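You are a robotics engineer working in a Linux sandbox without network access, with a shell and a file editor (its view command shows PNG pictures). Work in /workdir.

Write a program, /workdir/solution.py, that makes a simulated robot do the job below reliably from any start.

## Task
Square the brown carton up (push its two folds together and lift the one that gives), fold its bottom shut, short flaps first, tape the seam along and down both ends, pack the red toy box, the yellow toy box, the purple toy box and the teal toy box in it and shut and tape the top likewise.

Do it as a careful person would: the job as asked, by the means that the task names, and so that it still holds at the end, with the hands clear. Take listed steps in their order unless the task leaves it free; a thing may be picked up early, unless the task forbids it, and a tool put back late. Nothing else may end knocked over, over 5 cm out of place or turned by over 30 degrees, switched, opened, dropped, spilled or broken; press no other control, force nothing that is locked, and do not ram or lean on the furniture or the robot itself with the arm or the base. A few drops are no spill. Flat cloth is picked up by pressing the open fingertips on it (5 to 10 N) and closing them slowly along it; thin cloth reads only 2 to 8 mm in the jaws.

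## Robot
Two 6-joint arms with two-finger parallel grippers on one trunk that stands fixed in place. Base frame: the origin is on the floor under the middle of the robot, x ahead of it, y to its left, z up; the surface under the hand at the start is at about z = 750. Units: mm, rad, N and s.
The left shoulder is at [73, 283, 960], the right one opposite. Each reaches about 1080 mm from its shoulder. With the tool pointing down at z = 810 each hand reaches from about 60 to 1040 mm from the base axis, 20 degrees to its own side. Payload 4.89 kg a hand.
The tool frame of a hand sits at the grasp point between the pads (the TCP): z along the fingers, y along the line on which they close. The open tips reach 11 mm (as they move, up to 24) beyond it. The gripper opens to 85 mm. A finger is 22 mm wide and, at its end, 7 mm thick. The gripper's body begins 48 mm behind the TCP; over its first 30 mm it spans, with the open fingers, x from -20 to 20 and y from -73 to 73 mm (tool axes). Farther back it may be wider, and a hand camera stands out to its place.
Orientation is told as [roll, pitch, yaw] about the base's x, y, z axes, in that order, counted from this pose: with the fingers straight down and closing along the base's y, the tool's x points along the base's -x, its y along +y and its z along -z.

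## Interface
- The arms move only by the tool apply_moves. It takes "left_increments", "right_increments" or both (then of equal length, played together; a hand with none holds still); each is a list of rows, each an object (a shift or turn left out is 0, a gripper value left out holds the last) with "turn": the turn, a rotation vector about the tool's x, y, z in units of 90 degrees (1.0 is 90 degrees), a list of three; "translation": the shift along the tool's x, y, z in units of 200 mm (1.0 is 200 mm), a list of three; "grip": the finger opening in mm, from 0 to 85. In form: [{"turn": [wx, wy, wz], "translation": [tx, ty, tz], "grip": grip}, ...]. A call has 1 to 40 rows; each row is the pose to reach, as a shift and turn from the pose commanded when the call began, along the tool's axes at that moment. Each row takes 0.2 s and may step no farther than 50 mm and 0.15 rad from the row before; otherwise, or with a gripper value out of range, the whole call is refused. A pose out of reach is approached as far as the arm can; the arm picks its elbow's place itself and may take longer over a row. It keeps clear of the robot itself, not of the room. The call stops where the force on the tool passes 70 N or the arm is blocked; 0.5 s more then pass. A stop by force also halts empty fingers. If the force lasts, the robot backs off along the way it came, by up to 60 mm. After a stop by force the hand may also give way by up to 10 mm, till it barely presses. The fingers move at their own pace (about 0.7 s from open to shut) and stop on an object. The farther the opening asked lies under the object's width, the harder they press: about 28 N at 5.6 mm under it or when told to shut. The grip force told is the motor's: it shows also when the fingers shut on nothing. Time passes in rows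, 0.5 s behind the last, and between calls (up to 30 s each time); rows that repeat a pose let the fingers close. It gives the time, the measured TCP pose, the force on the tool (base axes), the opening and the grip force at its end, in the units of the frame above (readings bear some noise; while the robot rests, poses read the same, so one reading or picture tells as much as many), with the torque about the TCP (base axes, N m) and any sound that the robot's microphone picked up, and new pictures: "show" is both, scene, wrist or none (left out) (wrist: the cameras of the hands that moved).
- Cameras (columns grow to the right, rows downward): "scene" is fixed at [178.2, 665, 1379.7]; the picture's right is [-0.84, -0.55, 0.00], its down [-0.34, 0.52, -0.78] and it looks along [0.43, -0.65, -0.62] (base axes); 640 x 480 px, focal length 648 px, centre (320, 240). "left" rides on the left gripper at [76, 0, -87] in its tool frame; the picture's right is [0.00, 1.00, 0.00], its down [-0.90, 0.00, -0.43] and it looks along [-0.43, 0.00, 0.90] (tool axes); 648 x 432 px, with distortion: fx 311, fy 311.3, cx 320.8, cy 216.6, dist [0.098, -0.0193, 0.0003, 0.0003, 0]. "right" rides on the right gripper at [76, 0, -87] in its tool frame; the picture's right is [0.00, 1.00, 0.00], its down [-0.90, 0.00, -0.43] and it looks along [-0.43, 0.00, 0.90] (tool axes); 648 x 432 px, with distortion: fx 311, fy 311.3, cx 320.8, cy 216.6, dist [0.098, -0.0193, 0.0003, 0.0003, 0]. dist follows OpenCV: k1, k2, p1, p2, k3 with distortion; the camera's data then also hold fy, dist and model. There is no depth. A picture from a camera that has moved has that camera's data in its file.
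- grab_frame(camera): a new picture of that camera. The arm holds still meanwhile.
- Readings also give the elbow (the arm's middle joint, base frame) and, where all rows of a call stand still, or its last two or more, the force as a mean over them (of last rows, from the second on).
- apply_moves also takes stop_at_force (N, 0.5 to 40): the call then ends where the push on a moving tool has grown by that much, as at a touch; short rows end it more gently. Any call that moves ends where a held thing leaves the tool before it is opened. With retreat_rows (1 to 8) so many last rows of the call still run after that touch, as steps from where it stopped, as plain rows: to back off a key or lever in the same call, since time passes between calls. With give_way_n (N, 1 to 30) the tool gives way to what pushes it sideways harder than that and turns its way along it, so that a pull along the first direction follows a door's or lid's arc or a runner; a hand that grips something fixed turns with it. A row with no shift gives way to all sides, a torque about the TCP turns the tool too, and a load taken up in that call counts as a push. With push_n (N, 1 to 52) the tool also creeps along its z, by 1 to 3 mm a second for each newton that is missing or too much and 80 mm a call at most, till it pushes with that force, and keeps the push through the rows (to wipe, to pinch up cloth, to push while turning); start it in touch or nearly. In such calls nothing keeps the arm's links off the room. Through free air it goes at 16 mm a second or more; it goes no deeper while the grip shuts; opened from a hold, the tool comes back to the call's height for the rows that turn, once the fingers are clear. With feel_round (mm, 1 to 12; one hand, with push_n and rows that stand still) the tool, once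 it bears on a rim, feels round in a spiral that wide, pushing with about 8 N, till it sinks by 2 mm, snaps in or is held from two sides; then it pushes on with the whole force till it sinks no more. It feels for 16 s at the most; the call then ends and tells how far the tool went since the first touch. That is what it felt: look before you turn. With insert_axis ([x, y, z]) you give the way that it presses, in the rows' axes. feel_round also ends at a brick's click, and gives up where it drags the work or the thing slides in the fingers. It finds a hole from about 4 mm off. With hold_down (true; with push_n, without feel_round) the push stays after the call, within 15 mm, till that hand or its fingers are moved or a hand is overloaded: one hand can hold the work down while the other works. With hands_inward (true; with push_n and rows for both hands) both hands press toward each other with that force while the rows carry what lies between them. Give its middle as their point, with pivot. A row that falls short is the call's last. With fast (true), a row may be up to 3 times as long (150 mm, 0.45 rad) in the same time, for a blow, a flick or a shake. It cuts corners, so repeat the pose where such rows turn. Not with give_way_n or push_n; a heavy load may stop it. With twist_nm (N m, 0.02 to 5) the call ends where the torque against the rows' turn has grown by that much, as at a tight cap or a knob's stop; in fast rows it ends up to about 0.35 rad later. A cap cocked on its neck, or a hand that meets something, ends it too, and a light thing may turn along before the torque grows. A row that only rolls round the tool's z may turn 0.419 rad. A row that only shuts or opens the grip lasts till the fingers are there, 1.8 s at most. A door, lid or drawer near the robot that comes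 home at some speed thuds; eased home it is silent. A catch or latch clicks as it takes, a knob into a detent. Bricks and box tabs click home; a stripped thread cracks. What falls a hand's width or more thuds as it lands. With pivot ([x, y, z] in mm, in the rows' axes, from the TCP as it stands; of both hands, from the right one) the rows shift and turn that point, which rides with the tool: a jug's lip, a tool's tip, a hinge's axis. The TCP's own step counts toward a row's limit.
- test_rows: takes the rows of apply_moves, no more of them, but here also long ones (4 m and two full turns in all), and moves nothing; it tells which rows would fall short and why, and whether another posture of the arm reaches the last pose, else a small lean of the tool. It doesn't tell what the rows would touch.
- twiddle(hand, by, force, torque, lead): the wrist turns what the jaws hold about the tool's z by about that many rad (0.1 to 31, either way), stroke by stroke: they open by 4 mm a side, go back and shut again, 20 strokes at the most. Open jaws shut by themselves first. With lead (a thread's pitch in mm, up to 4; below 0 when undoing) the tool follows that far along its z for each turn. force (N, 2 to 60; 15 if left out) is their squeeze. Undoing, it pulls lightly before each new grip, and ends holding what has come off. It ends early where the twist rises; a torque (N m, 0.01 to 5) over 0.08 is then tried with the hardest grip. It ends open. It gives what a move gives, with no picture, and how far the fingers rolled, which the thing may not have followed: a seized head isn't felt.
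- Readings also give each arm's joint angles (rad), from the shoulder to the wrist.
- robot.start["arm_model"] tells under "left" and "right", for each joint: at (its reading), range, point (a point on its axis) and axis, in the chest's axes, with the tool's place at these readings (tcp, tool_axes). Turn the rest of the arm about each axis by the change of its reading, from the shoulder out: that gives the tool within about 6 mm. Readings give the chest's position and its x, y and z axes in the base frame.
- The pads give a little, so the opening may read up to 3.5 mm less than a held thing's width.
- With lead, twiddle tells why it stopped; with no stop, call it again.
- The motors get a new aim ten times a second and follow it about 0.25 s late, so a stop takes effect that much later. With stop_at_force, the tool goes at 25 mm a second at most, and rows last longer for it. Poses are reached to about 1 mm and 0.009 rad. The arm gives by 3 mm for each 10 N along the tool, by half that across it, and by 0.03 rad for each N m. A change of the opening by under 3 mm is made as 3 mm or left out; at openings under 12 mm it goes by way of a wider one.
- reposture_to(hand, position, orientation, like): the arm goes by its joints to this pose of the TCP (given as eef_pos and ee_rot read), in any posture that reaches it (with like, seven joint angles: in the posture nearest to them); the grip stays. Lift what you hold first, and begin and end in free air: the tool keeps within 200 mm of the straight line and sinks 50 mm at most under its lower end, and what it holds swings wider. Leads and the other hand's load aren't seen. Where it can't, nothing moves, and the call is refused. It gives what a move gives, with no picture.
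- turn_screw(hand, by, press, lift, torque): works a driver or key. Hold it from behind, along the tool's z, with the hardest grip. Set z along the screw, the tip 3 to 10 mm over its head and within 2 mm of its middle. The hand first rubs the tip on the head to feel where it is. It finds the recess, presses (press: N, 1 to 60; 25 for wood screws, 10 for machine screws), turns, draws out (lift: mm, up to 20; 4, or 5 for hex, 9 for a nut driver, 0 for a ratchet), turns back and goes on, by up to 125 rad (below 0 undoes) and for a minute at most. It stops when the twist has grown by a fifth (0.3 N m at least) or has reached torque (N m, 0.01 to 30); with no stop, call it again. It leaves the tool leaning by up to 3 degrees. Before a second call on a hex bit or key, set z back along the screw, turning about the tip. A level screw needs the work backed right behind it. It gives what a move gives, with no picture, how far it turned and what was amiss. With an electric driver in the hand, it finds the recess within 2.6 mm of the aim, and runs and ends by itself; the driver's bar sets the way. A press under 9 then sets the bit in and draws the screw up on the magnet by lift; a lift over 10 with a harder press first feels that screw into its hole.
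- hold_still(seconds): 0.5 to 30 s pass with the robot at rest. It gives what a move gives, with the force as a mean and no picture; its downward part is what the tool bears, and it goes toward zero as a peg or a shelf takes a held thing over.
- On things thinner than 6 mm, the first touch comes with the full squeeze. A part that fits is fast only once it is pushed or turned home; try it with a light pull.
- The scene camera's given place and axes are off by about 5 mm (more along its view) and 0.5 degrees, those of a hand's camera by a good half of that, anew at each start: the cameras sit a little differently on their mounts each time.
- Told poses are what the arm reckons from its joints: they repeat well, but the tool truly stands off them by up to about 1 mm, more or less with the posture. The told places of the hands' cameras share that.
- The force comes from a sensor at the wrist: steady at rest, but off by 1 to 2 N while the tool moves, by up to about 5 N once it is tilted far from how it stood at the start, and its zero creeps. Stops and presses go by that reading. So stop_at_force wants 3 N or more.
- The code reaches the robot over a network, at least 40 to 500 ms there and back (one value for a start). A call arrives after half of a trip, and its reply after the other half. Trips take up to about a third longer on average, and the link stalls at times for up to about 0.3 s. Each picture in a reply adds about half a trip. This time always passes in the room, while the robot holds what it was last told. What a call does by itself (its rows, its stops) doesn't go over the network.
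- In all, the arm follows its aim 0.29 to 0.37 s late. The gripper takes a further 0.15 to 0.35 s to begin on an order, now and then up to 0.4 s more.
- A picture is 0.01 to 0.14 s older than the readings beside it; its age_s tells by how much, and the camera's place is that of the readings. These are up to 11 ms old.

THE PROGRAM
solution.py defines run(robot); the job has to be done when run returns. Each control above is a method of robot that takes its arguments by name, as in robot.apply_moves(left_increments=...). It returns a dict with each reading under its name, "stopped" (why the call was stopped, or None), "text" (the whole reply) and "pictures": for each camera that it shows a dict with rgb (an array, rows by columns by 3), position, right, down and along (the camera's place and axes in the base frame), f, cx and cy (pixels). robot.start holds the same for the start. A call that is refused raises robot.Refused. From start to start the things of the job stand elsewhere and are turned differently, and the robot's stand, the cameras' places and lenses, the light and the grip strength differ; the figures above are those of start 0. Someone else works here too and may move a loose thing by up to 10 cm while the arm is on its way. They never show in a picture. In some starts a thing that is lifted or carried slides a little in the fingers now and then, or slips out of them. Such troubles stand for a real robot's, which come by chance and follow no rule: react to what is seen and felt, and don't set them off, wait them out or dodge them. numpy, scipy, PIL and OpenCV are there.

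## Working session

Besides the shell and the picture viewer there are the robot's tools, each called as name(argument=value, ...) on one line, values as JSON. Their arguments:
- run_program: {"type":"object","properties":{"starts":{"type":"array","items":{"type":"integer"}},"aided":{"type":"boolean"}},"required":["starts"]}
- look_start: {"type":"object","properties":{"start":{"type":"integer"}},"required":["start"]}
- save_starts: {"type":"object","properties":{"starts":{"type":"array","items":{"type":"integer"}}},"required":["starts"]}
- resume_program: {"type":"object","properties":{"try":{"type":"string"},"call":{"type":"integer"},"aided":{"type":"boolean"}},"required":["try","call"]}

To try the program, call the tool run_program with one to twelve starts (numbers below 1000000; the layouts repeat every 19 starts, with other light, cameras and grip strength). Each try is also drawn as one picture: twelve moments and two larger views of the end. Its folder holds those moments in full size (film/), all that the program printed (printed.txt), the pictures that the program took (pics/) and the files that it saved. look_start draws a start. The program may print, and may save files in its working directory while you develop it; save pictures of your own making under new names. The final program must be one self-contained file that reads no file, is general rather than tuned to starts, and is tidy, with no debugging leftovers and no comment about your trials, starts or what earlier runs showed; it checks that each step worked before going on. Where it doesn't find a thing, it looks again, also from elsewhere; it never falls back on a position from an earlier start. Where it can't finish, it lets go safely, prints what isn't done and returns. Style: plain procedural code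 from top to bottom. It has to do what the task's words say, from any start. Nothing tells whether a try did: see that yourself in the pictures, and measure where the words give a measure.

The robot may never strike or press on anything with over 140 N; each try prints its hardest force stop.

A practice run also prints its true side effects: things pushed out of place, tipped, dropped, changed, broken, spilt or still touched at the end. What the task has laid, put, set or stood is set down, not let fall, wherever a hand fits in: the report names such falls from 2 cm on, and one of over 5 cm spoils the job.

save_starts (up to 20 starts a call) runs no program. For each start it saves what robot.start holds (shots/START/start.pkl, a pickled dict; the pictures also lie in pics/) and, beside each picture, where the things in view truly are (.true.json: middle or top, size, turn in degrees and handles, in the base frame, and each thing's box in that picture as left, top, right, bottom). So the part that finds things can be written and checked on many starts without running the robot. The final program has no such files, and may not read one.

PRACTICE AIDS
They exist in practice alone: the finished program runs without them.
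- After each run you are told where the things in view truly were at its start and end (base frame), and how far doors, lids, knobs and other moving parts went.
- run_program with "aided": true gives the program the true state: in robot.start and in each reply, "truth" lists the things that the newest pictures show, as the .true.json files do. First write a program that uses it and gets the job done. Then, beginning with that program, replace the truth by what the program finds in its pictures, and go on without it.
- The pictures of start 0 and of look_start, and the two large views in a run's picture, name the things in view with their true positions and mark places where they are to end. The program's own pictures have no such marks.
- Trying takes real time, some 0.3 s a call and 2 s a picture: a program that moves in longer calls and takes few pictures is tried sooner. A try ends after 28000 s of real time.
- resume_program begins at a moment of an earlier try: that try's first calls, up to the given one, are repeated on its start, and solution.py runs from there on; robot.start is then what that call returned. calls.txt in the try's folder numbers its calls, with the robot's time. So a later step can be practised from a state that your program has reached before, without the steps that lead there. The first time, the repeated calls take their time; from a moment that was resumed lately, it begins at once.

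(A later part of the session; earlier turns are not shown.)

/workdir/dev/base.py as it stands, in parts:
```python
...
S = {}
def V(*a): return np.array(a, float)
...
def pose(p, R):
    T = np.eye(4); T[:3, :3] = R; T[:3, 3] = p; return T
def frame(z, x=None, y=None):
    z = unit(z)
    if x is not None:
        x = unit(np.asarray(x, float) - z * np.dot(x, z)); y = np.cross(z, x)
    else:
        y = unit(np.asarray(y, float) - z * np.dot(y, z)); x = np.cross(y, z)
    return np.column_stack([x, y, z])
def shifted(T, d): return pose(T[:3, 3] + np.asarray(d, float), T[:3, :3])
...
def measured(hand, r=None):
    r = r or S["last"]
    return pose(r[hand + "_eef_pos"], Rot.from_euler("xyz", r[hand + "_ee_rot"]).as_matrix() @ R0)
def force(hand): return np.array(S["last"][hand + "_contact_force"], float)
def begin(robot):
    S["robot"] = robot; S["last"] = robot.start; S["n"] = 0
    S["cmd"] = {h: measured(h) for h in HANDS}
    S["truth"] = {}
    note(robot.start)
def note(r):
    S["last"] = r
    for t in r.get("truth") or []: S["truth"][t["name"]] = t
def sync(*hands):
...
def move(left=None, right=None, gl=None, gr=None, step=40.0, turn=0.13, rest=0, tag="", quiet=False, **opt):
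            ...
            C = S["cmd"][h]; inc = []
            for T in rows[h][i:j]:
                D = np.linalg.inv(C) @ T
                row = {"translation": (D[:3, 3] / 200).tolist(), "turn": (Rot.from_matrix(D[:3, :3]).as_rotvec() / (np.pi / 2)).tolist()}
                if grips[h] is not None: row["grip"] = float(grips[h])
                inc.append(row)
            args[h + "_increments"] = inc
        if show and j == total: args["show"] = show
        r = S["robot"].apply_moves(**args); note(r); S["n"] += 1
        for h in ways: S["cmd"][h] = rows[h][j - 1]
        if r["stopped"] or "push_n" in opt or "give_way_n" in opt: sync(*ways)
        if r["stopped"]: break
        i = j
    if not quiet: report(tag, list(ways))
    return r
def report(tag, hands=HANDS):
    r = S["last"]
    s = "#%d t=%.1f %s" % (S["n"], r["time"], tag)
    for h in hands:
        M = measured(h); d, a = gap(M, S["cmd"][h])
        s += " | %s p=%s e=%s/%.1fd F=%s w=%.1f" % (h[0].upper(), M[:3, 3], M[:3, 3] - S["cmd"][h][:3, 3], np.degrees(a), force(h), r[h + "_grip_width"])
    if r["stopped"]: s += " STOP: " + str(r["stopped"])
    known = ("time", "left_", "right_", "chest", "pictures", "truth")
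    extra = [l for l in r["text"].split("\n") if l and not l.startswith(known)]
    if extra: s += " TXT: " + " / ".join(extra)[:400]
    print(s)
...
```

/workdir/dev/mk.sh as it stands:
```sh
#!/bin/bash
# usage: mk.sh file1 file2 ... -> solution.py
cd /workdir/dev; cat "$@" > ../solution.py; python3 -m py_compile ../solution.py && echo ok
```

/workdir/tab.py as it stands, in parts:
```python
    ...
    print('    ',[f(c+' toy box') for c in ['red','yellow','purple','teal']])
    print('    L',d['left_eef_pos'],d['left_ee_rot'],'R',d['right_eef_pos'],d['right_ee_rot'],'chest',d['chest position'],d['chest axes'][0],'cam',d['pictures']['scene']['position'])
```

View /workdir/view/a.png

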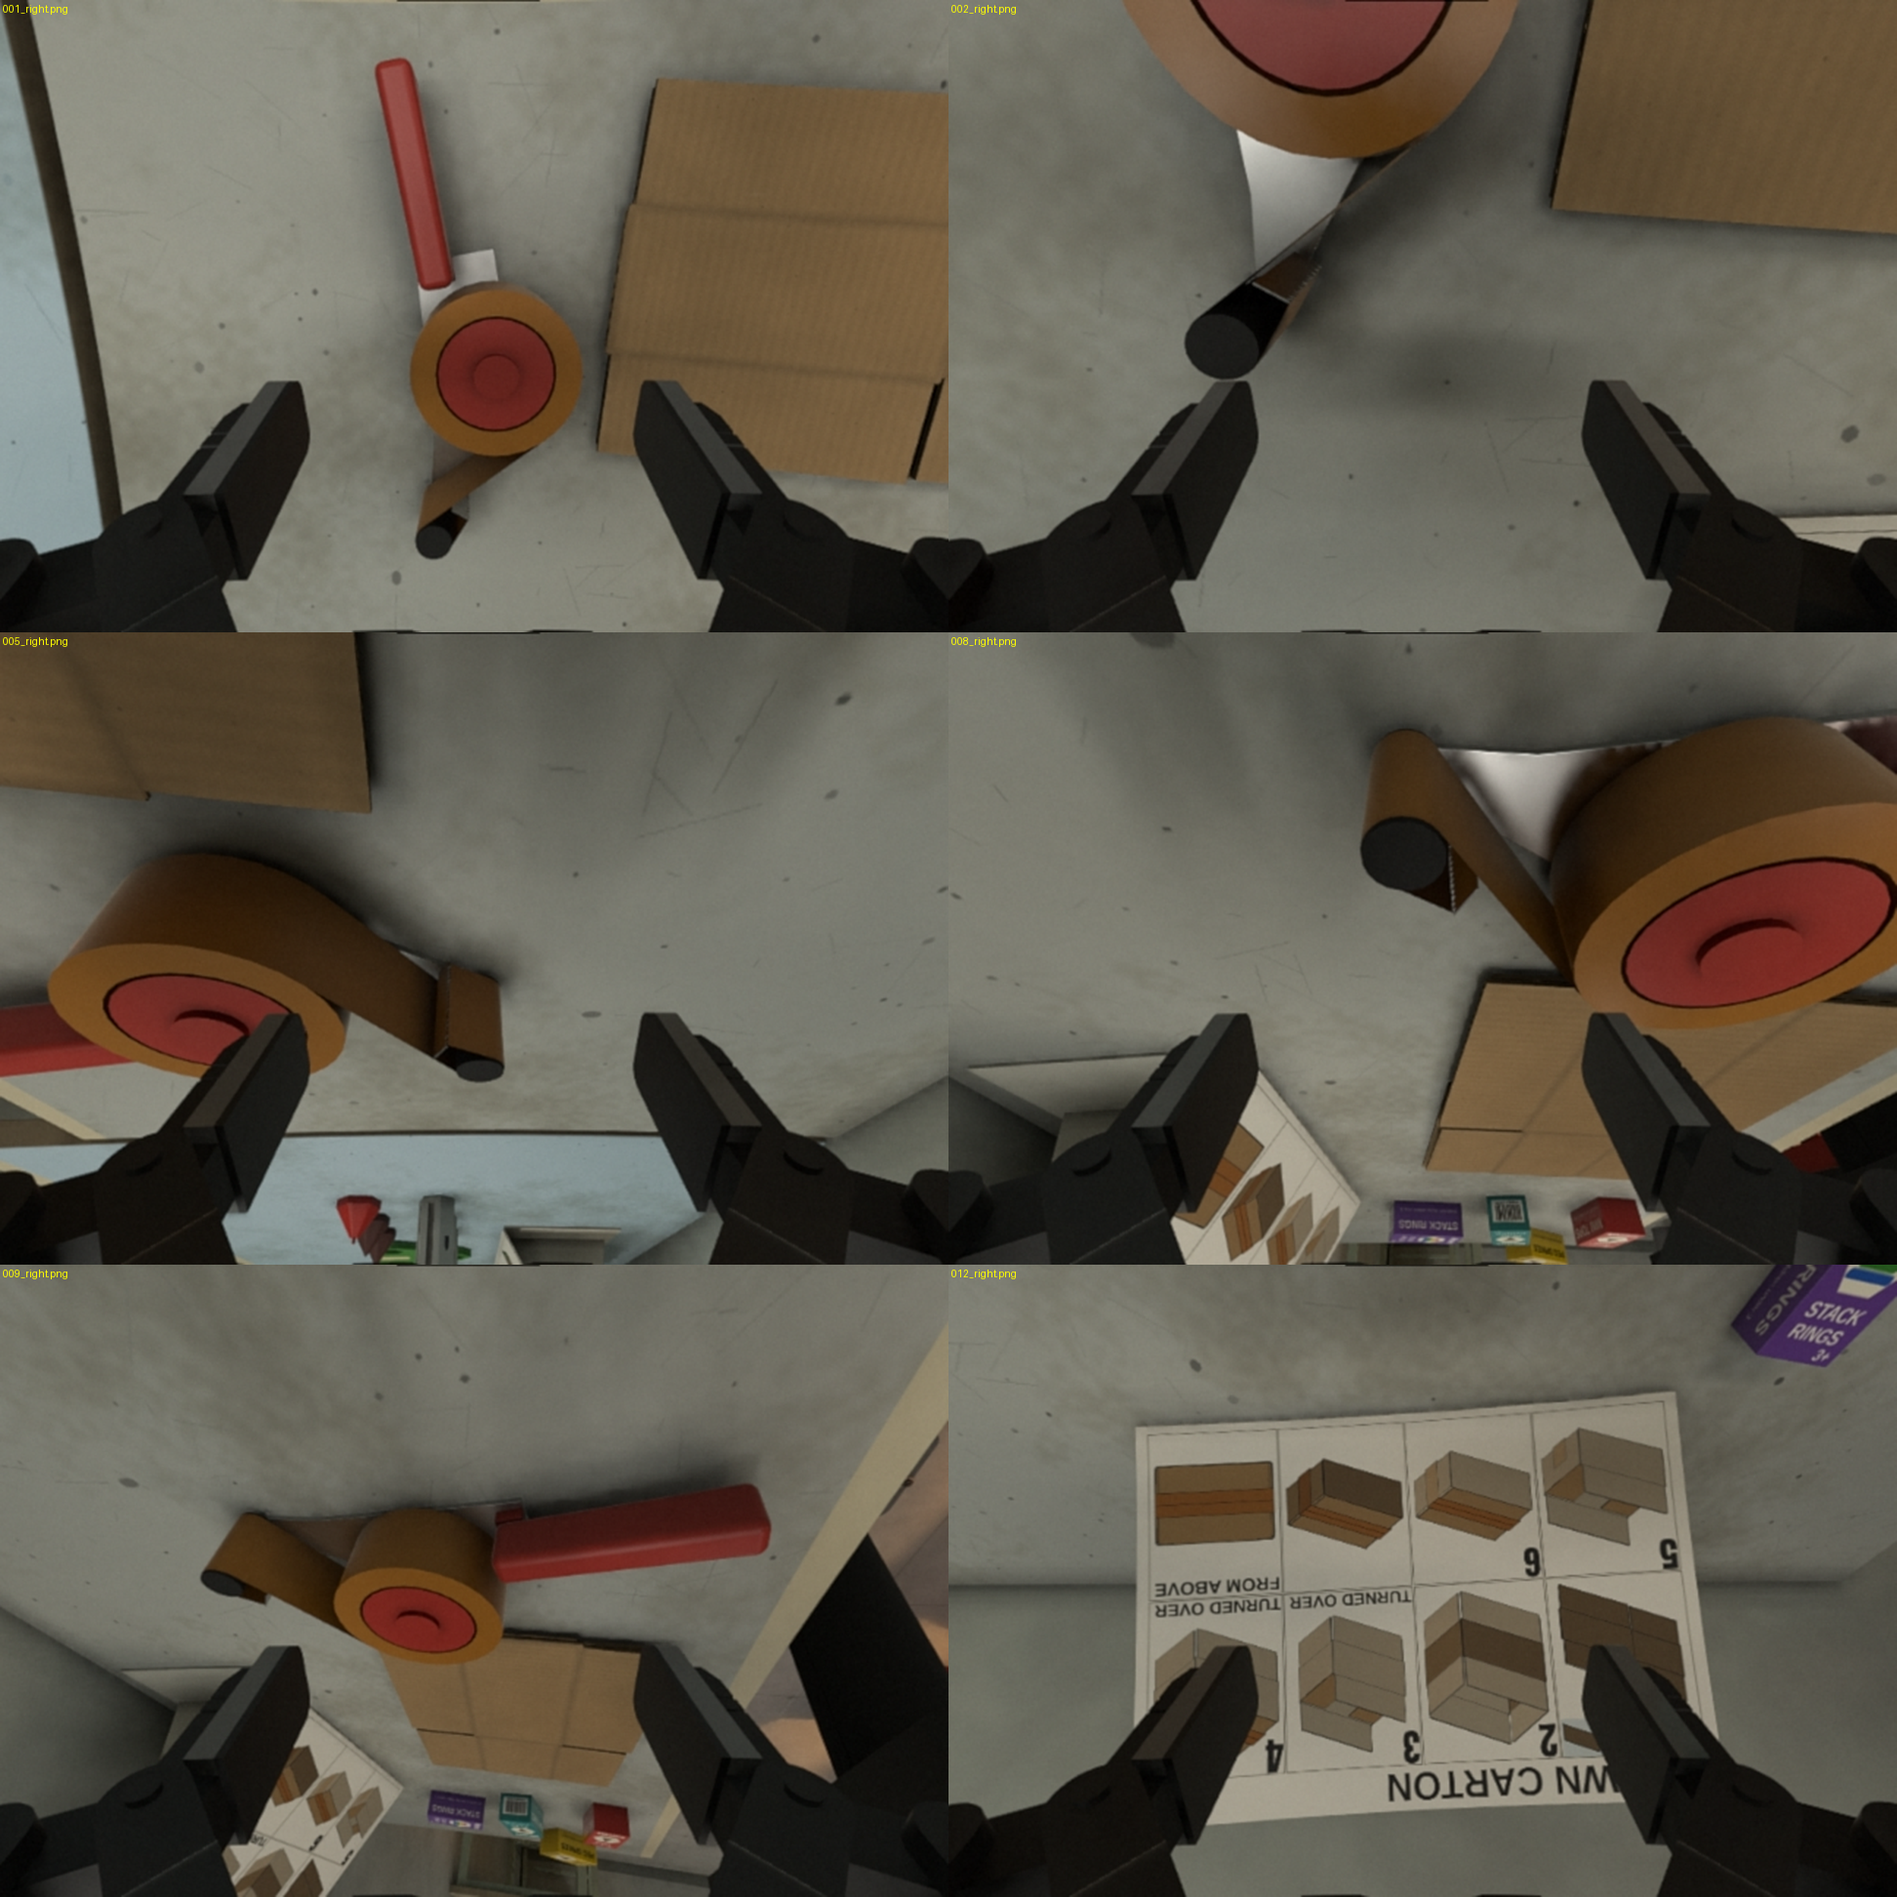

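View /workdir/runs/003_start0/film.png

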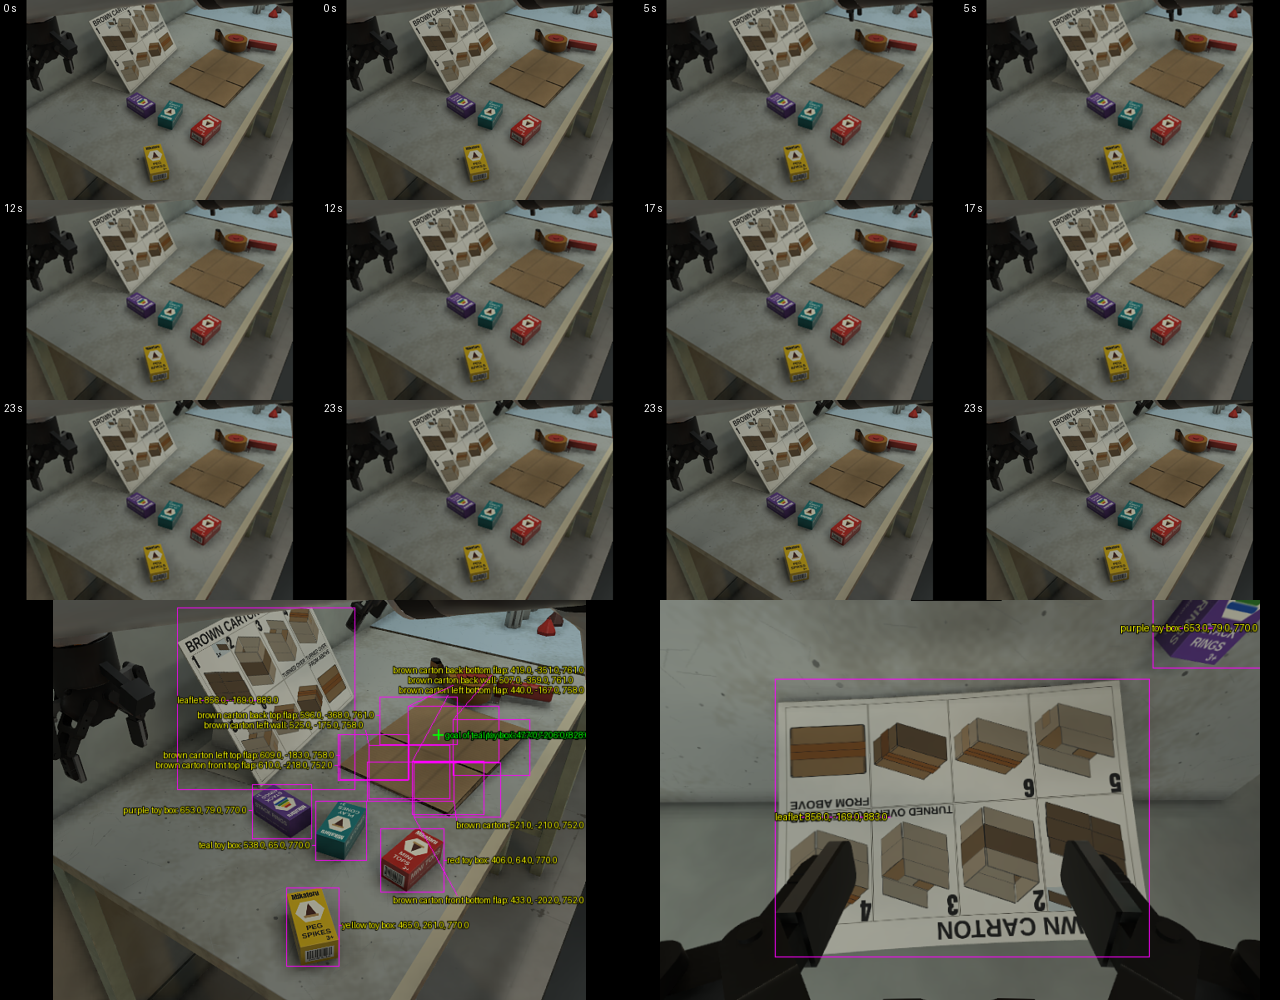

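```bash
cd /workdir/dev; cat > vis.py <<'E'
import numpy as np, cv2, json
def load(path):
    c=json.load(open(path.replace('.png','.json')))
    c={k:(np.array(v,float) if isinstance(v,list) else v) for k,v in c.items()}
    c['rgb']=cv2.imread(path)[:,:,::-1].copy()
    return c
def project(c,P):
    d=np.asarray(P,float)-c['position']
    z=d@c['along']; x=(d@c['right'])/z; y=(d@c['down'])/z
    if 'dist' in c:
        k1,k2,p1,p2,k3=c['dist']; r2=x*x+y*y; f=1+k1*r2+k2*r2**2+k3*r2**3
        x,y=x*f+2*p1*x*y+p2*(r2+2*x*x),y*f+p1*(r2+2*y*y)+2*p2*x*y
    return np.stack([c['cx']+c['f']*x,c['cy']+c.get('fy',c['f'])*y],-1)
def ray(c,uv):
    K=np.array([[c['f'],0,c['cx']],[0,c.get('fy',c['f']),c['cy']],[0,0,1]])
    n=cv2.undistortPoints(np.array(uv,float).reshape(-1,1,2),K,c.get('dist',np.zeros(5))).reshape(-1,2)
    return n[:,:1]*c['right']+n[:,1:]*c['down']+c['along']
def onz(c,uv,z):
    d=ray(c,uv); return c['position']+d*((z-c['position'][2])/d[:,2])[:,None]
def ortho(c,o,u,v,ur,vr,s,grid=10):
    U,Vv=np.meshgrid(np.arange(ur[0],ur[1],1/s),np.arange(vr[1],vr[0],-1/s))
    P=np.asarray(o)+U[...,None]*u+Vv[...,None]*v
    m=project(c,P).astype(np.float32)
    im=cv2.remap(c['rgb'],m[...,0],m[...,1],cv2.INTER_CUBIC)
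    im=np.clip(im*1.5,0,255).astype(np.uint8)
    if grid:
        ov=im.copy()
        for a in range(int(np.ceil(ur[0]/grid))*grid,ur[1],grid):
            x=int((a-ur[0])*s); cv2.line(ov,(x,0),(x,im.shape[0]),(0,255,255),1); cv2.putText(im,str(a),(x+1,10),0,.35,(255,255,0));cv2.putText(ov,str(a),(x+1,10),0,.35,(255,255,0))
        for a in range(int(np.ceil(vr[0]/grid))*grid,vr[1],grid):
            y=int((vr[1]-a)*s); cv2.line(ov,(0,y),(im.shape[1],y),(0,255,255),1); cv2.putText(im,str(a),(1,y-1),0,.35,(255,255,0));cv2.putText(ov,str(a),(1,y-1),0,.35,(255,255,0))
        im=cv2.addWeighted(im,.75,ov,.25,0)
    return im
def save(n,im): cv2.imwrite('/workdir/view/'+n+'.png',im[:,:,::-1])
E
python3 -c "
from vis import *
a=np.radians(10);u=np.array([np.cos(a),np.sin(a),0]);v=np.array([-u[1],u[0],0])
c1=load('../runs/003_start0/pics/001_right.png');c2=load('../runs/003_start0/pics/002_right.png')
A=ortho(c1,[516,-571,805],u,v,(-170,170),(-70,70),4,20)
B=ortho(c2,[516,-571,805],u,v,(80,165),(-60,10),8)
C=ortho(c2,[516,-571,753],u,v,(80,165),(-60,10),8)
save('a',np.vstack([A,np.hstack([B,C])]))
"
```

```text
(no output)
```

View /workdir/view/a.png

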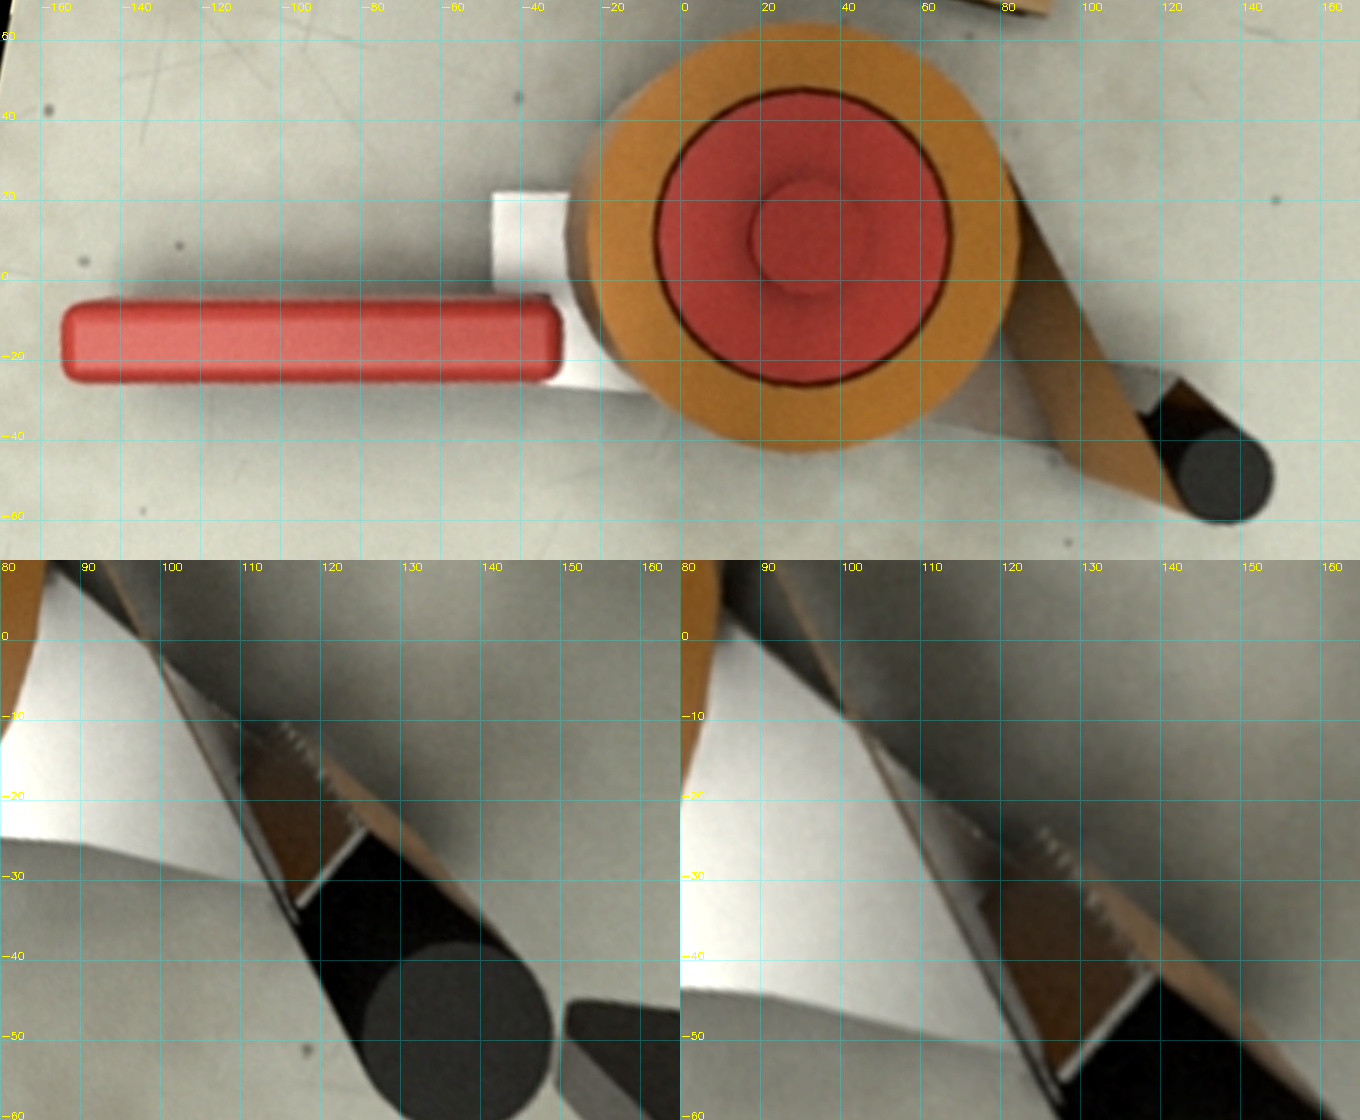

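```bash
cd /workdir/dev; cat >> base.py <<'E'
UP = V(0, 0, 1)
def angles():
    print("     ", {n.replace("brown carton ", "").replace(" flap", ""): t["now"] for n, t in S["truth"].items() if "now" in t and n.startswith("brown")},
          {k: S["truth"]["brown carton"][k] for k in ("centre", "yaw", "tilt")} if "brown carton" in S["truth"] else "")
def reach(w): return 24.0 - 13.0 * (w / 85.0) ** 2
def tip_pose(p, R, w, ex=0.0, ey=0.0):
    return pose(np.asarray(p, float) - R @ V(ex, ey, reach(w)), R)
E
cat > e2.py <<'E'
def run(robot):
    begin(robot)
    C = V(521, -210, 750); a = np.radians(-95); e = V(np.cos(a), np.sin(a), 0)
    W = 50
    def lean(d, deg):
        z = d * np.sin(np.radians(deg)) - UP * np.cos(np.radians(deg))
        return frame(z, x=d)
    RL = lean(e, 50); RR = lean(-e, 35)
    # upper edge of the tip face is foremost, lower edge is lowest
    L = lambda s, z: tip_pose(C + e * s + UP * z, RL, W, ex=-11)
    R = lambda s, z: tip_pose(C + e * s + UP * z, RR, W, ex=-11)
    move(left=L(-135, 150), right=R(285, 150), gl=W, gr=W, tag="over")
    move(left=L(-135, 15), right=R(285, 15), tag="down", show="both")
    move(left=L(-135, -10), stop_at_force=4, step=3, tag="table L")
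    move(right=R(285, -10), stop_at_force=4, step=3, tag="table R")
    print(measured("left") @ V(-11, 0, reach(W), 1), measured("right") @ V(-11, 0, reach(W), 1))
    move(left=L(-135, 3), right=R(285, 3), tag="up")
    move(left=L(-112, 3), step=5, tag="in")
    move(right=R(240, 3), stop_at_force=5, step=3, tag="push", show="both")
    print(measured("right") @ V(-11, 0, reach(W), 1)); angles()
E
./mk.sh base.py e2.py
```

```text
ok
```

run_program(starts=[0], aided=true)

```text
start 0: the program ran to its end; ended at 12 s after 7 calls; force stops 0; side effects: toy box teal is still touched; carton gun is still touched; picture: runs/004_start0/film.png
truly, at the start (base frame, mm): brown carton middle [521.0, -210.0, 752.0], turned -95.0 degrees; red toy box middle [406.0, 64.0, 770.0], turned 171.0 degrees; brown carton inside top [477.0, -206.0, 828.0], turned -95.0 degrees; yellow toy box middle [465.0, 261.0, 770.0], turned -133.0 degrees; purple toy box middle [653.0, 79.0, 770.0], turned 80.0 degrees; teal toy box middle [538.0, 65.0, 770.0], turned 9.0 degrees; brown carton back top flap middle [596.0, -368.0, 761.0], turned to 0.0 degrees (shut 90.0, open 0.0); brown carton front top flap middle [610.0, -218.0, 752.0], turned to 0.0 degrees (shut 90.0, open 0.0); brown carton left top flap middle [609.0, -183.0, 758.0], turned to 0.0 degrees (shut 90.0, open 0.0); brown carton back wall middle [507.0, -359.0, 761.0], turned to 178.0 degrees (shut 90.0, open 0.0); brown carton left wall middle [525.0, -175.0, 758.0], turned to 2.0 degrees (shut 90.0, open 0.0); brown carton back bottom flap middle [419.0, -351.0, 761.0], turned to 0.0 degrees (shut 90.0, open 0.0); brown carton front bottom flap middle [433.0, -202.0, 752.0], turned to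 0.0 degrees (shut 90.0, open 0.0); brown carton left bottom flap middle [440.0, -167.0, 758.0], turned to 0.0 degrees (shut 90.0, open 0.0); leaflet middle [856.0, -169.0, 883.0], turned -85.0 degrees; red tape gun middle [516.0, -571.0, 779.0], turned 10.0 degrees
truly, at the end (base frame, mm): brown carton middle [521.0, -211.0, 752.0], turned -95.0 degrees; red toy box middle [406.0, 64.0, 770.0], turned 171.0 degrees; brown carton inside top [477.0, -207.0, 828.0], turned -95.0 degrees; yellow toy box middle [465.0, 261.0, 770.0], turned -133.0 degrees; purple toy box middle [653.0, 79.0, 770.0], turned 80.0 degrees; teal toy box middle [538.0, 47.0, 770.0], turned 9.0 degrees; brown carton left wall middle [525.0, -176.0, 758.0], turned to 2.0 degrees (shut 90.0, open 0.0); red tape gun middle [517.0, -582.0, 782.0], turned 5.0 degrees; brown carton right wall middle [504.0, -395.0, 754.0], turned to 2.0 degrees (shut 90.0, open 0.0); brown carton left bottom flap middle [440.0, -168.0, 758.0], turned to 0.0 degrees (shut 90.0, open 0.0); brown carton left top flap middle [609.0, -184.0, 758.0], turned to 0.0 degrees (shut 90.0, open 0.0); brown carton right top flap middle [589.0, -403.0, 754.0], turned to -0.0 degrees (shut 90.0, open 0.0); brown carton right bottom flap middle [420.0, -387.0, 754.0], turned to -0.0 degrees (shut 90.0, open 0.0); brown carton back wall middle [507.0, -360.0, 761.0], turned to 178.0 degrees (shut 90.0, open 0.0); brown carton front bottom flap middle [433.0, -203.0, 752.0], turned to 0.0 degrees (shut 90.0, open 0.0); brown carton front top flap middle [610.0, -219.0, 752.0], turned to 0.0 degrees (shut 90.0, open 0.0)
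truly, parts that move: brown carton back top flap turns from 90 (shut) to 0 (open) degrees: 0 at the start, 0 to 0 on the way, 0 at the end; brown carton front top flap turns from 90 (shut) to 0 (open) degrees: 0 at the start, 0 to 0 on the way, 0 at the end; brown carton left top flap turns from 90 (shut) to 0 (open) degrees: 0 at the start, 0 to 0 on the way, 0 at the end; brown carton back wall turns from 90 (shut) to 0 (open) degrees: 178 at the start, 178 to 178 on the way, 178 at the end; brown carton left wall turns from 90 (shut) to 0 (open) degrees: 2 at the start, 2 to 2 on the way, 2 at the end; brown carton back bottom flap turns from 90 (shut) to 0 (open) degrees: 0 at the start, 0 to 0 on the way, 0 at the end; brown carton front bottom flap turns from 90 (shut) to 0 (open) degrees: 0 at the start, 0 to 0 on the way, 0 at the end; brown carton left bottom flap turns from 90 (shut) to 0 (open) degrees: 0 at the start, 0 to 0 on the way, 0 at the end
50.4 | R p=[ 496.8 -496.9  790.1] e=[ 0.8 -0.8  2.8]/0.6d F=[1.2 0.2 9.3] w=50.8 TXT: left joints allow a turn about the tool's z of: [4.887, -1.047] / right joints allow a turn about the tool's z of: [2.269, -3.84]
#3 t=6.8 table L | L p=[532.7 -67.  777.1] e=[0. 0. 0.]/0.0d F=[-2.1  0.1  2. ] w=50.4 STOP: stopped in row 5 (left hand): the force on the tool changed by as much as was asked; the commanded pose now lies on the row's line, as far along as the tool got TXT: left joints allow a turn about the tool's z of: [4.887, -1.047] / stopped in row 5 (left hand): the force on the tool changed by as much as was asked; the commanded pose now lies on the row's line, as far along as the tool got
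#4 t=7.8 table R | R p=[ 496.7 -496.8  790.1] e=[0. 0. 0.]/0.0d F=[0.8 0.8 2.5] w=50.4 STOP: stopped in row 2 (right hand): the force on the tool changed by as much as was asked; the commanded pose now lies on the row's line, as far along as the tool got TXT: right joints allow a turn about the tool's z of: [2.269, -3.84] / stopped in row 2 (right hand): the force on the tool changed by as much as was asked; the commanded pose now lies on the row's line, as far along as the tool got
[532.1 -74.7 756.2   1. ] [ 497.2 -494.8  767.8    1. ]
#5 t=8.7 up | L p=[532.6 -66.4 776.2] e=[-0.9  1.3  2.2]/0.7d F=[-3.4  1.4  5.8] w=50.4 | R p=[ 496.6 -496.9  788.3] e=[ 0.6 -0.8 13. ]/2.9d F=[-4.7  9.2 42.3] w=51.3 TXT: left joints allow a turn about the tool's z of: [4.887, -1.047] / right joints allow a turn about the tool's z of: [2.269, -3.84]
#6 t=10.3 in | L p=[531.1 -89.1 776.1] e=[-0.3  1.5  2.1]/0.6d F=[-1.6  2.7  5.8] w=50.4 TXT: left joints allow a turn about the tool's z of: [4.887, -1.047]
#7 t=11.4 push | R p=[ 497.1 -496.8  787.9] e=[0. 0. 0.]/0.0d F=[0.8 3.4 5.3] w=50.4 STOP: stopped in row 3 (right hand): the force on the tool changed by as much as was asked; the commanded pose now lies on the row's line, as far along as the tool got TXT: right joints allow a turn about the tool's z of: [2.269, -3.84] / stopped in row 3 (right hand): the force on the tool changed by as much as was asked; the commanded pose now lies on the row's line, as far along as the tool got
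[ 498.6 -495.4  765.6    1. ]
      {'back top': 0.0, 'front top': 0.0, 'left top': 0.0, 'back wall': 178.0, 'left wall': 2.0, 'back bottom': 0.0, 'front bottom': 0.0, 'left bottom': 0.0, 'right wall': 2.0, 'right top': -0.0, 'right bottom': -0.0} {'centre': [521.0, -211.0, 752.0], 'yaw': -95.0, 'tilt': 0}
```

```bash
cd /workdir/dev; python3 - <<'E'
s=open('base.py').read()
s=s.replace('''S = {}
''','''S = {}
import builtins
def print(*a):
    with open("log.txt", "a") as f: builtins.print(*a, file=f)
''',1)
s=s.replace('''    if r["stopped"]: s += " STOP: " + str(r["stopped"])
    known = ("time", "left_", "right_", "chest", "pictures", "truth")''','''    if r["stopped"]: s += " STOP: " + str(r["stopped"]).replace("the force on the tool changed by as much as was asked","touch").split("; the commanded pose now")[0][:150]
    known = ("time", "left_", "right_", "chest", "pictures", "truth", "left joints", "right joints", "stopped in")''')
s=s.replace('''        s += " | %s p=%s e=%s/%.1fd F=%s w=%.1f" % (h[0].upper(), M[:3, 3], M[:3, 3] - S["cmd"][h][:3, 3], np.degrees(a), force(h), r[h + "_grip_width"])''','''        f = lambda v, p="%.0f": ",".join(p % x for x in v)
        s += " | %s %s e%.1f/%.1f F%s w%.1f" % (h[0].upper(), f(M[:3, 3]), d, np.degrees(a), f(force(h), "%.1f"), r[h + "_grip_width"])''')
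s=s.replace('''def angles():
    print("     ", {n.replace("brown carton ", "").replace(" flap", ""): t["now"] for n, t in S["truth"].items() if "now" in t and n.startswith("brown")},
          {k: S["truth"]["brown carton"][k] for k in ("centre", "yaw", "tilt")} if "brown carton" in S["truth"] else "")''','''def angles():
    T = S["truth"]
    s = " ".join("%s%s=%d%s" % (n.split()[2][0], n.split()[3][0].upper(), t["now"], "" if t["at"] >= S["n"] - 2 else "?") for n, t in sorted(T.items(), key=lambda k: k[0].split()[::-1]) if "now" in t and n.startswith("brown"))
    c = T.get("brown carton")
    print("     ", s, c and (c["centre"], c["yaw"], c["tilt"], "" if c["at"] >= S["n"] - 2 else "?"))''')
s=s.replace('S["truth"][t["name"]] = t','S["truth"][t["name"]] = dict(t, at=S["n"])')
s=s.replace('''r = S["robot"].apply_moves(**args); note(r); S["n"] += 1''','''r = S["robot"].apply_moves(**args); S["n"] += 1; note(r)''')
open('base.py','w').write(s)
E
cat > e2.py <<'E'
def run(robot):
    begin(robot)
    C = V(487, -160, 750); a = np.radians(-90); e = V(np.cos(a), np.sin(a), 0)
    W = 50
    def lean(d, deg):
        z = d * np.sin(np.radians(deg)) - UP * np.cos(np.radians(deg))
        return frame(z, x=-d)
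    L = lambda s, z, l=0: tip_pose(C + e * s + UP * z, lean(e, l), W, ex=-11)
    R = lambda s, z, l=0: tip_pose(C + e * s + UP * z, lean(-e, l), W, ex=-11)
    move(left=L(-125, 150), right=R(275, 150), gl=W, gr=W, tag="over")
    move(left=L(-125, 15), right=R(275, 15), tag="down", show="both")
    move(left=L(-125, -10), stop_at_force=4, step=3, tag="table L")
    move(right=R(275, -10), stop_at_force=4, step=3, tag="table R")
    print(measured("left") @ V(-11, 0, reach(W), 1), measured("right") @ V(-11, 0, reach(W), 1))
    zl = (measured("left") @ V(-11, 0, reach(W), 1))[2] - 750 + 2
    move(left=L(-125, zl), right=R(275, zl), tag="up")
    move(left=L(-111, zl), step=5, tag="in")
    move(right=R(240, zl), stop_at_force=5, step=3, tag="push", show="both")
    s0 = ((measured("right") @ V(-11, 0, reach(W), 1))[:3] - C) @ e
    print("s0", s0); angles()
    def arc(d, l):
        t = np.radians(d)
        return R(s0 - 151.5 + 150 * np.cos(t) - 6 * np.sin(t), zl + 143 * np.sin(t), l)
    for d in (8, 20, 40, 60, 80, 90):
        move(right=[arc(x, d / 3) for x in np.linspace(S.get("d", 0), d, 5)[1:]], left=L(-111, zl + 11 * 2 * np.sin(np.radians(d / 4)), d / 4), step=5, show="both", tag="arc %d" % d); S["d"] = d; angles()
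    move(right=shifted(S["cmd"]["right"], e * 100), step=5, show="both", tag="release"); angles()
    move(right=shifted(S["cmd"]["right"], e * 1), rest=20, show="both", tag="wait"); angles()
E
./mk.sh base.py e2.py; cat > last.sh <<'E'
#!/bin/bash
d=$(ls -d /workdir/runs/*/ | tail -1); echo $d; cat $d/log.txt | tail -${1:-200}; tail -8 $d/printed.txt; ls $d/pics | grep png | tr '\n' ' ' | tail -c ${2:-600}
E
chmod +x last.sh
```

```text
ok
```

run_program(starts=[1], aided=true)

```text
start 1: the program ran to its end; ended at 48 s after 15 calls; force stops 0; side effects: toy carton right is still touched; toy carton left is still touched; picture: runs/005_start1/film.png
truly, at the start (base frame, mm): brown carton middle [487.0, -160.0, 752.0], turned -90.0 degrees; red toy box middle [440.0, 224.0, 770.0], turned -95.0 degrees; brown carton inside top [442.0, -160.0, 828.0], turned -90.0 degrees; yellow toy box middle [604.0, 19.0, 770.0], turned 106.0 degrees; purple toy box middle [596.0, 206.0, 770.0], turned 90.0 degrees; teal toy box middle [382.0, 90.0, 770.0], turned 116.0 degrees; leaflet middle [821.0, -235.0, 883.0], turned -90.0 degrees; brown carton back top flap middle [576.0, -310.0, 761.0], turned to 0.0 degrees (shut 90.0, open 0.0); brown carton back wall middle [487.0, -310.0, 761.0], turned to 178.0 degrees (shut 90.0, open 0.0); brown carton front top flap middle [576.0, -160.0, 752.0], turned to 0.0 degrees (shut 90.0, open 0.0); brown carton left top flap middle [572.0, -125.0, 758.0], turned to 0.0 degrees (shut 90.0, open 0.0); brown carton back bottom flap middle [398.0, -310.0, 761.0], turned to 0.0 degrees (shut 90.0, open 0.0); brown carton left wall middle [487.0, -125.0, 758.0], turned to 2.0 degrees (shut 90.0, open 0.0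); red tape gun middle [516.0, -571.0, 779.0], turned 10.0 degrees; brown carton front bottom flap middle [398.0, -160.0, 752.0], turned to 0.0 degrees (shut 90.0, open 0.0); brown carton left bottom flap middle [402.0, -125.0, 758.0], turned to 0.0 degrees (shut 90.0, open 0.0)
truly, at the end (base frame, mm): brown carton middle [489.0, -154.0, 778.0], turned -90.0 degrees; red toy box middle [440.0, 224.0, 770.0], turned -95.0 degrees; yellow toy box middle [604.0, 19.0, 770.0], turned 106.0 degrees; purple toy box middle [596.0, 206.0, 770.0], turned 90.0 degrees; teal toy box middle [382.0, 90.0, 770.0], turned 116.0 degrees; brown carton left wall middle [489.0, -99.0, 808.0], turned to 30.9 degrees (shut 90.0, open 0.0); brown carton right wall middle [489.0, -315.0, 859.0], turned to 30.9 degrees (shut 90.0, open 0.0); brown carton left bottom flap middle [404.0, -99.0, 808.0], turned to 0.0 degrees (shut 90.0, open 0.0); brown carton left top flap middle [574.0, -98.0, 808.0], turned to 0.0 degrees (shut 90.0, open 0.0); brown carton right bottom flap middle [404.0, -315.0, 859.0], turned to -0.0 degrees (shut 90.0, open 0.0); brown carton right top flap middle [574.0, -314.0, 859.0], turned to -0.0 degrees (shut 90.0, open 0.0); brown carton back wall middle [489.0, -259.0, 888.0], turned to 149.1 degrees (shut 90.0, open 0.0); brown carton back bottom flap middle [400.0, -259.0, 888.0], turned to 0.0 degrees (shut 90.0, open 0.0); brown carton front bottom flap middle [400.0, -154.0, 778.0], turned to -0.0 degrees (shut 90.0, open 0.0); brown carton back top flap middle [578.0, -259.0, 888.0], turned to 0.0 degrees (shut 90.0, open 0.0); brown carton front top flap middle [578.0, -154.0, 779.0], turned to 0.2 degrees (shut 90.0, open 0.0)
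truly, parts that move: brown carton back top flap turns from 90 (shut) to 0 (open) degrees: 0 at the start, 0 to 0 on the way, 0 at the end; brown carton back wall turns from 90 (shut) to 0 (open) degrees: 178 at the start, 130.6 to 178 on the way, 149.1 at the end; brown carton front top flap turns from 90 (shut) to 0 (open) degrees: 0 at the start, 0 to 0.2 on the way, 0.2 at the end; brown carton left top flap turns from 90 (shut) to 0 (open) degrees: 0 at the start, 0 to 0 on the way, 0 at the end; brown carton back bottom flap turns from 90 (shut) to 0 (open) degrees: 0 at the start, 0 to 0 on the way, 0 at the end; brown carton left wall turns from 90 (shut) to 0 (open) degrees: 2 at the start, 2 to 49.4 on the way, 30.9 at the end; brown carton front bottom flap turns from 90 (shut) to 0 (open) degrees: 0 at the start, 0 to 0 on the way, -0 at the end; brown carton left bottom flap turns from 90 (shut) to 0 (open) degrees: 0 at the start, 0 to 0 on the way, 0 at the end
```

```bash
/workdir/dev/last.sh
```

```text
/workdir/runs/005_start1/
#1 t=3.5 over | L 487,-25,920 e0.8/0.0 F0.1,-0.1,0.2 w50.5 | R 486,-447,919 e0.9/0.4 F-0.3,-0.2,0.6 w50.5
#2 t=5.2 down | L 487,-24,785 e0.3/0.2 F0.2,0.2,-0.2 w50.5 | R 487,-446,785 e0.9/0.3 F-0.1,0.0,0.6 w50.5
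#3 t=8.0 table L | L 487,-24,771 e0.0/0.0 F-0.5,-0.2,0.3 w50.5 STOP: stopped in row 7 (left hand): touch
#4 t=10.2 table R | R 487,-446,771 e0.0/0.0 F0.3,-0.1,1.2 w50.5 STOP: stopped in row 7 (right hand): touch
[487.4 -35.2 751.4   1. ] [ 487.3 -434.9  751.3    1. ]
#5 t=11.3 up | L 488,-24,773 e0.6/0.2 F0.1,-0.5,-0.6 w50.5 | R 487,-446,773 e0.1/0.3 F0.0,0.1,0.4 w50.5
#6 t=12.9 in | L 487,-38,773 e0.5/0.2 F0.6,0.0,0.0 w50.5
#7 t=15.4 push | R 487,-428,773 e0.0/0.0 F0.0,-0.7,-0.1 w50.5 STOP: stopped in row 9 (right hand): touch
s0 257.178246324056
      bB=0 fB=0 lB=0 rB=0 bT=0 fT=0 lT=0 rT=0 bW=178 lW=2 rW=2 ([488.0, -158.0, 752.0], -90.0, 0, '')
#8 t=18.0 arc 8 | L 487,-35,774 e2.7/0.4 F-0.2,5.3,-0.8 w50.5 | R 487,-427,792 e1.7/0.1 F0.1,-5.6,0.0 w50.5
      bB=0 fB=0 lB=0 rB=0 bT=0? fT=0 lT=0 rT=0 bW=178 lW=2 rW=2 ([488.0, -156.0, 758.0], -90.0, 3, '')
#9 t=21.0 arc 20 | L 486,-31,772 e5.8/0.6 F0.4,12.8,-1.9 w50.5 | R 487,-422,822 e4.4/0.3 F-0.1,-13.4,1.2 w50.5
      bB=0 fB=0 lB=0 rB=0 bT=0 fT=0 lT=0 rT=0 bW=178 lW=2 rW=2 ([488.0, -152.0, 767.0], -90.0, 8, '')
#10 t=25.4 arc 40 | L 487,-22,772 e13.0/2.4 F0.1,35.8,-3.7 w50.5 | R 488,-404,867 e13.0/1.1 F-1.3,-37.9,9.7 w53.2
      bB=0 fB=0 lB=0 rB=0 bT=0 fT=0 lT=0 rT=0 bW=178 lW=2 rW=2 ([489.0, -142.0, 782.0], -90.0, 16, '')
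#11 t=29.9 arc 60 | L 486,-31,774 e0.0/0.0 F-0.1,2.1,-2.0 w50.5 | R 486,-355,893 e0.0/0.0 F0.0,-2.3,0.4 w49.0 STOP: stopped in row 12 (right hand): the held thing left the tool; the commanded pose is now the measured one
      bB=0 fB=0 lB=0 rB=0 bT=0 fT=0 lT=0 rT=0 bW=130 lW=49 rW=49 ([487.0, -158.0, 772.0], -90.0, 8, '')
#12 t=33.7 arc 80 | L 487,-32,777 e1.5/0.2 F0.0,-0.2,0.4 w50.5 | R 487,-304,906 e0.6/0.2 F-0.7,-1.2,-0.7 w48.6
      bB=0 fB=0 lB=0 rB=0 bT=0 fT=0 lT=0 rT=0 bW=144 lW=36 rW=36 ([489.0, -149.0, 800.0], -90.0, 26, '')
#13 t=36.6 arc 90 | L 487,-30,776 e1.4/0.3 F0.3,4.6,-0.1 w50.5 | R 487,-280,909 e1.8/0.3 F-0.9,-7.6,3.7 w48.6
      bB=0 fB=0 lB=0 rB=0 bT=0 fT=0 lT=0 rT=0 bW=143 lW=36 rW=36 ([489.0, -145.0, 805.0], -90.0, 29, '')
#14 t=42.0 release | R 487,-378,907 e1.2/0.2 F-0.6,0.1,-0.7 w48.6
      bB=0 fB=0 lB=0 rB=0 bT=0 fT=0 lT=0 rT=0 bW=149 lW=30 rW=30 ([489.0, -154.0, 779.0], -90.0, 14, '')
#15 t=47.3 wait | R 488,-379,907 e1.5/0.2 F-0.9,-0.2,-0.7 w48.6
      bB=0 fB=0 lB=0 rB=0 bT=0 fT=0 lT=0 rT=0 bW=149 lW=30 rW=30 ([489.0, -154.0, 778.0], -90.0, 14, '')
000_left.png 000_right.png 000_scene.png 002_left.png 002_right.png 002_scene.png 008_right.png 008_scene.png 009_left.png 009_right.png 009_scene.png 010_left.png 010_right.png 010_scene.png 011_left.png 011_right.png 011_scene.png 012_left.png 012_right.png 012_scene.png 013_left.png 013_right.png 013_scene.png 014_left.png 014_right.png 014_scene.png 015_right.png 015_scene.png 016_right.png 016_scene.png 
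```

```bash
cd /workdir/dev; cat > e2.py <<'E'
def run(robot):
    begin(robot)
    C = V(487, -160, 750); a = np.radians(-90); e = V(np.cos(a), np.sin(a), 0)
    W = 0
    def lean(d, deg):
        z = d * np.sin(np.radians(deg)) - UP * np.cos(np.radians(deg))
        return frame(z, x=-d)
    L = lambda s, z, l=0: tip_pose(C + e * s + UP * z, lean(e, l), W, ex=-11)
    def R(s, z, l=0):
        M = lean(-e, l)
        return pose(C + e * s + UP * z - M @ V(-11, 0, 24 - 5), M)
    move(left=L(-125, 150), right=R(275, 150), gl=W, gr=W, tag="over")
    move(left=L(-125, 15), right=R(275, 20), tag="down")
    move(left=L(-125, -10), stop_at_force=4, step=3, tag="table L")
    print(measured("left") @ V(-11, 0, reach(W), 1))
    move(left=L(-125, 2), right=R(275, 7), tag="up")
    move(left=L(-111, 2), right=R(262, 7), step=5, tag="in")
    move(right=R(254, 7), step=3, tag="push")
    def fold(th, squeeze, tilt=0):
        t = np.radians(th); v = V(220 + 150 * np.cos(t), 150 * np.sin(t)); d = np.linalg.norm(v); ph = np.arctan2(v[1], v[0]) + np.radians(tilt)
        d += 2 - squeeze
        return R(-111 + d * np.cos(ph), 3 + d * np.sin(ph), -np.degrees(ph))
    move(right=fold(2, 8, 4), step=5, tag="lift", show="scene"); angles()
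    for q in (12, 16, 20, 24, 28):
        move(right=fold(2, q, 4 + (q - 8) * 0.4), step=3, tag="squeeze %d" % q, show="scene"); angles()
    th = 45
    move(right=fold(th, 0), step=5, tag="45", show="scene"); angles()
    def ll(th):
        l = max(0, th - 60)
        return L(-111, 2 + 22 * np.sin(np.radians(l)), l)
    for to in (70, 90, 110, 125):
        ts = np.linspace(th, to, 5)[1:]; th = to
        move(right=[fold(t, 0) for t in ts], left=[ll(t) for t in ts], step=6, tag="arc %d" % to, show="both", rest=3); angles()
    ts = np.linspace(th, 60, 10)[1:]
    move(right=[fold(t, 0) for t in ts], step=6, tag="back", show="both", rest=3); angles()
    move(right=shifted(S["cmd"]["right"], e * 50), rest=20, show="both", tag="wait"); angles()
E
./mk.sh base.py e2.py
```

```text
ok
```

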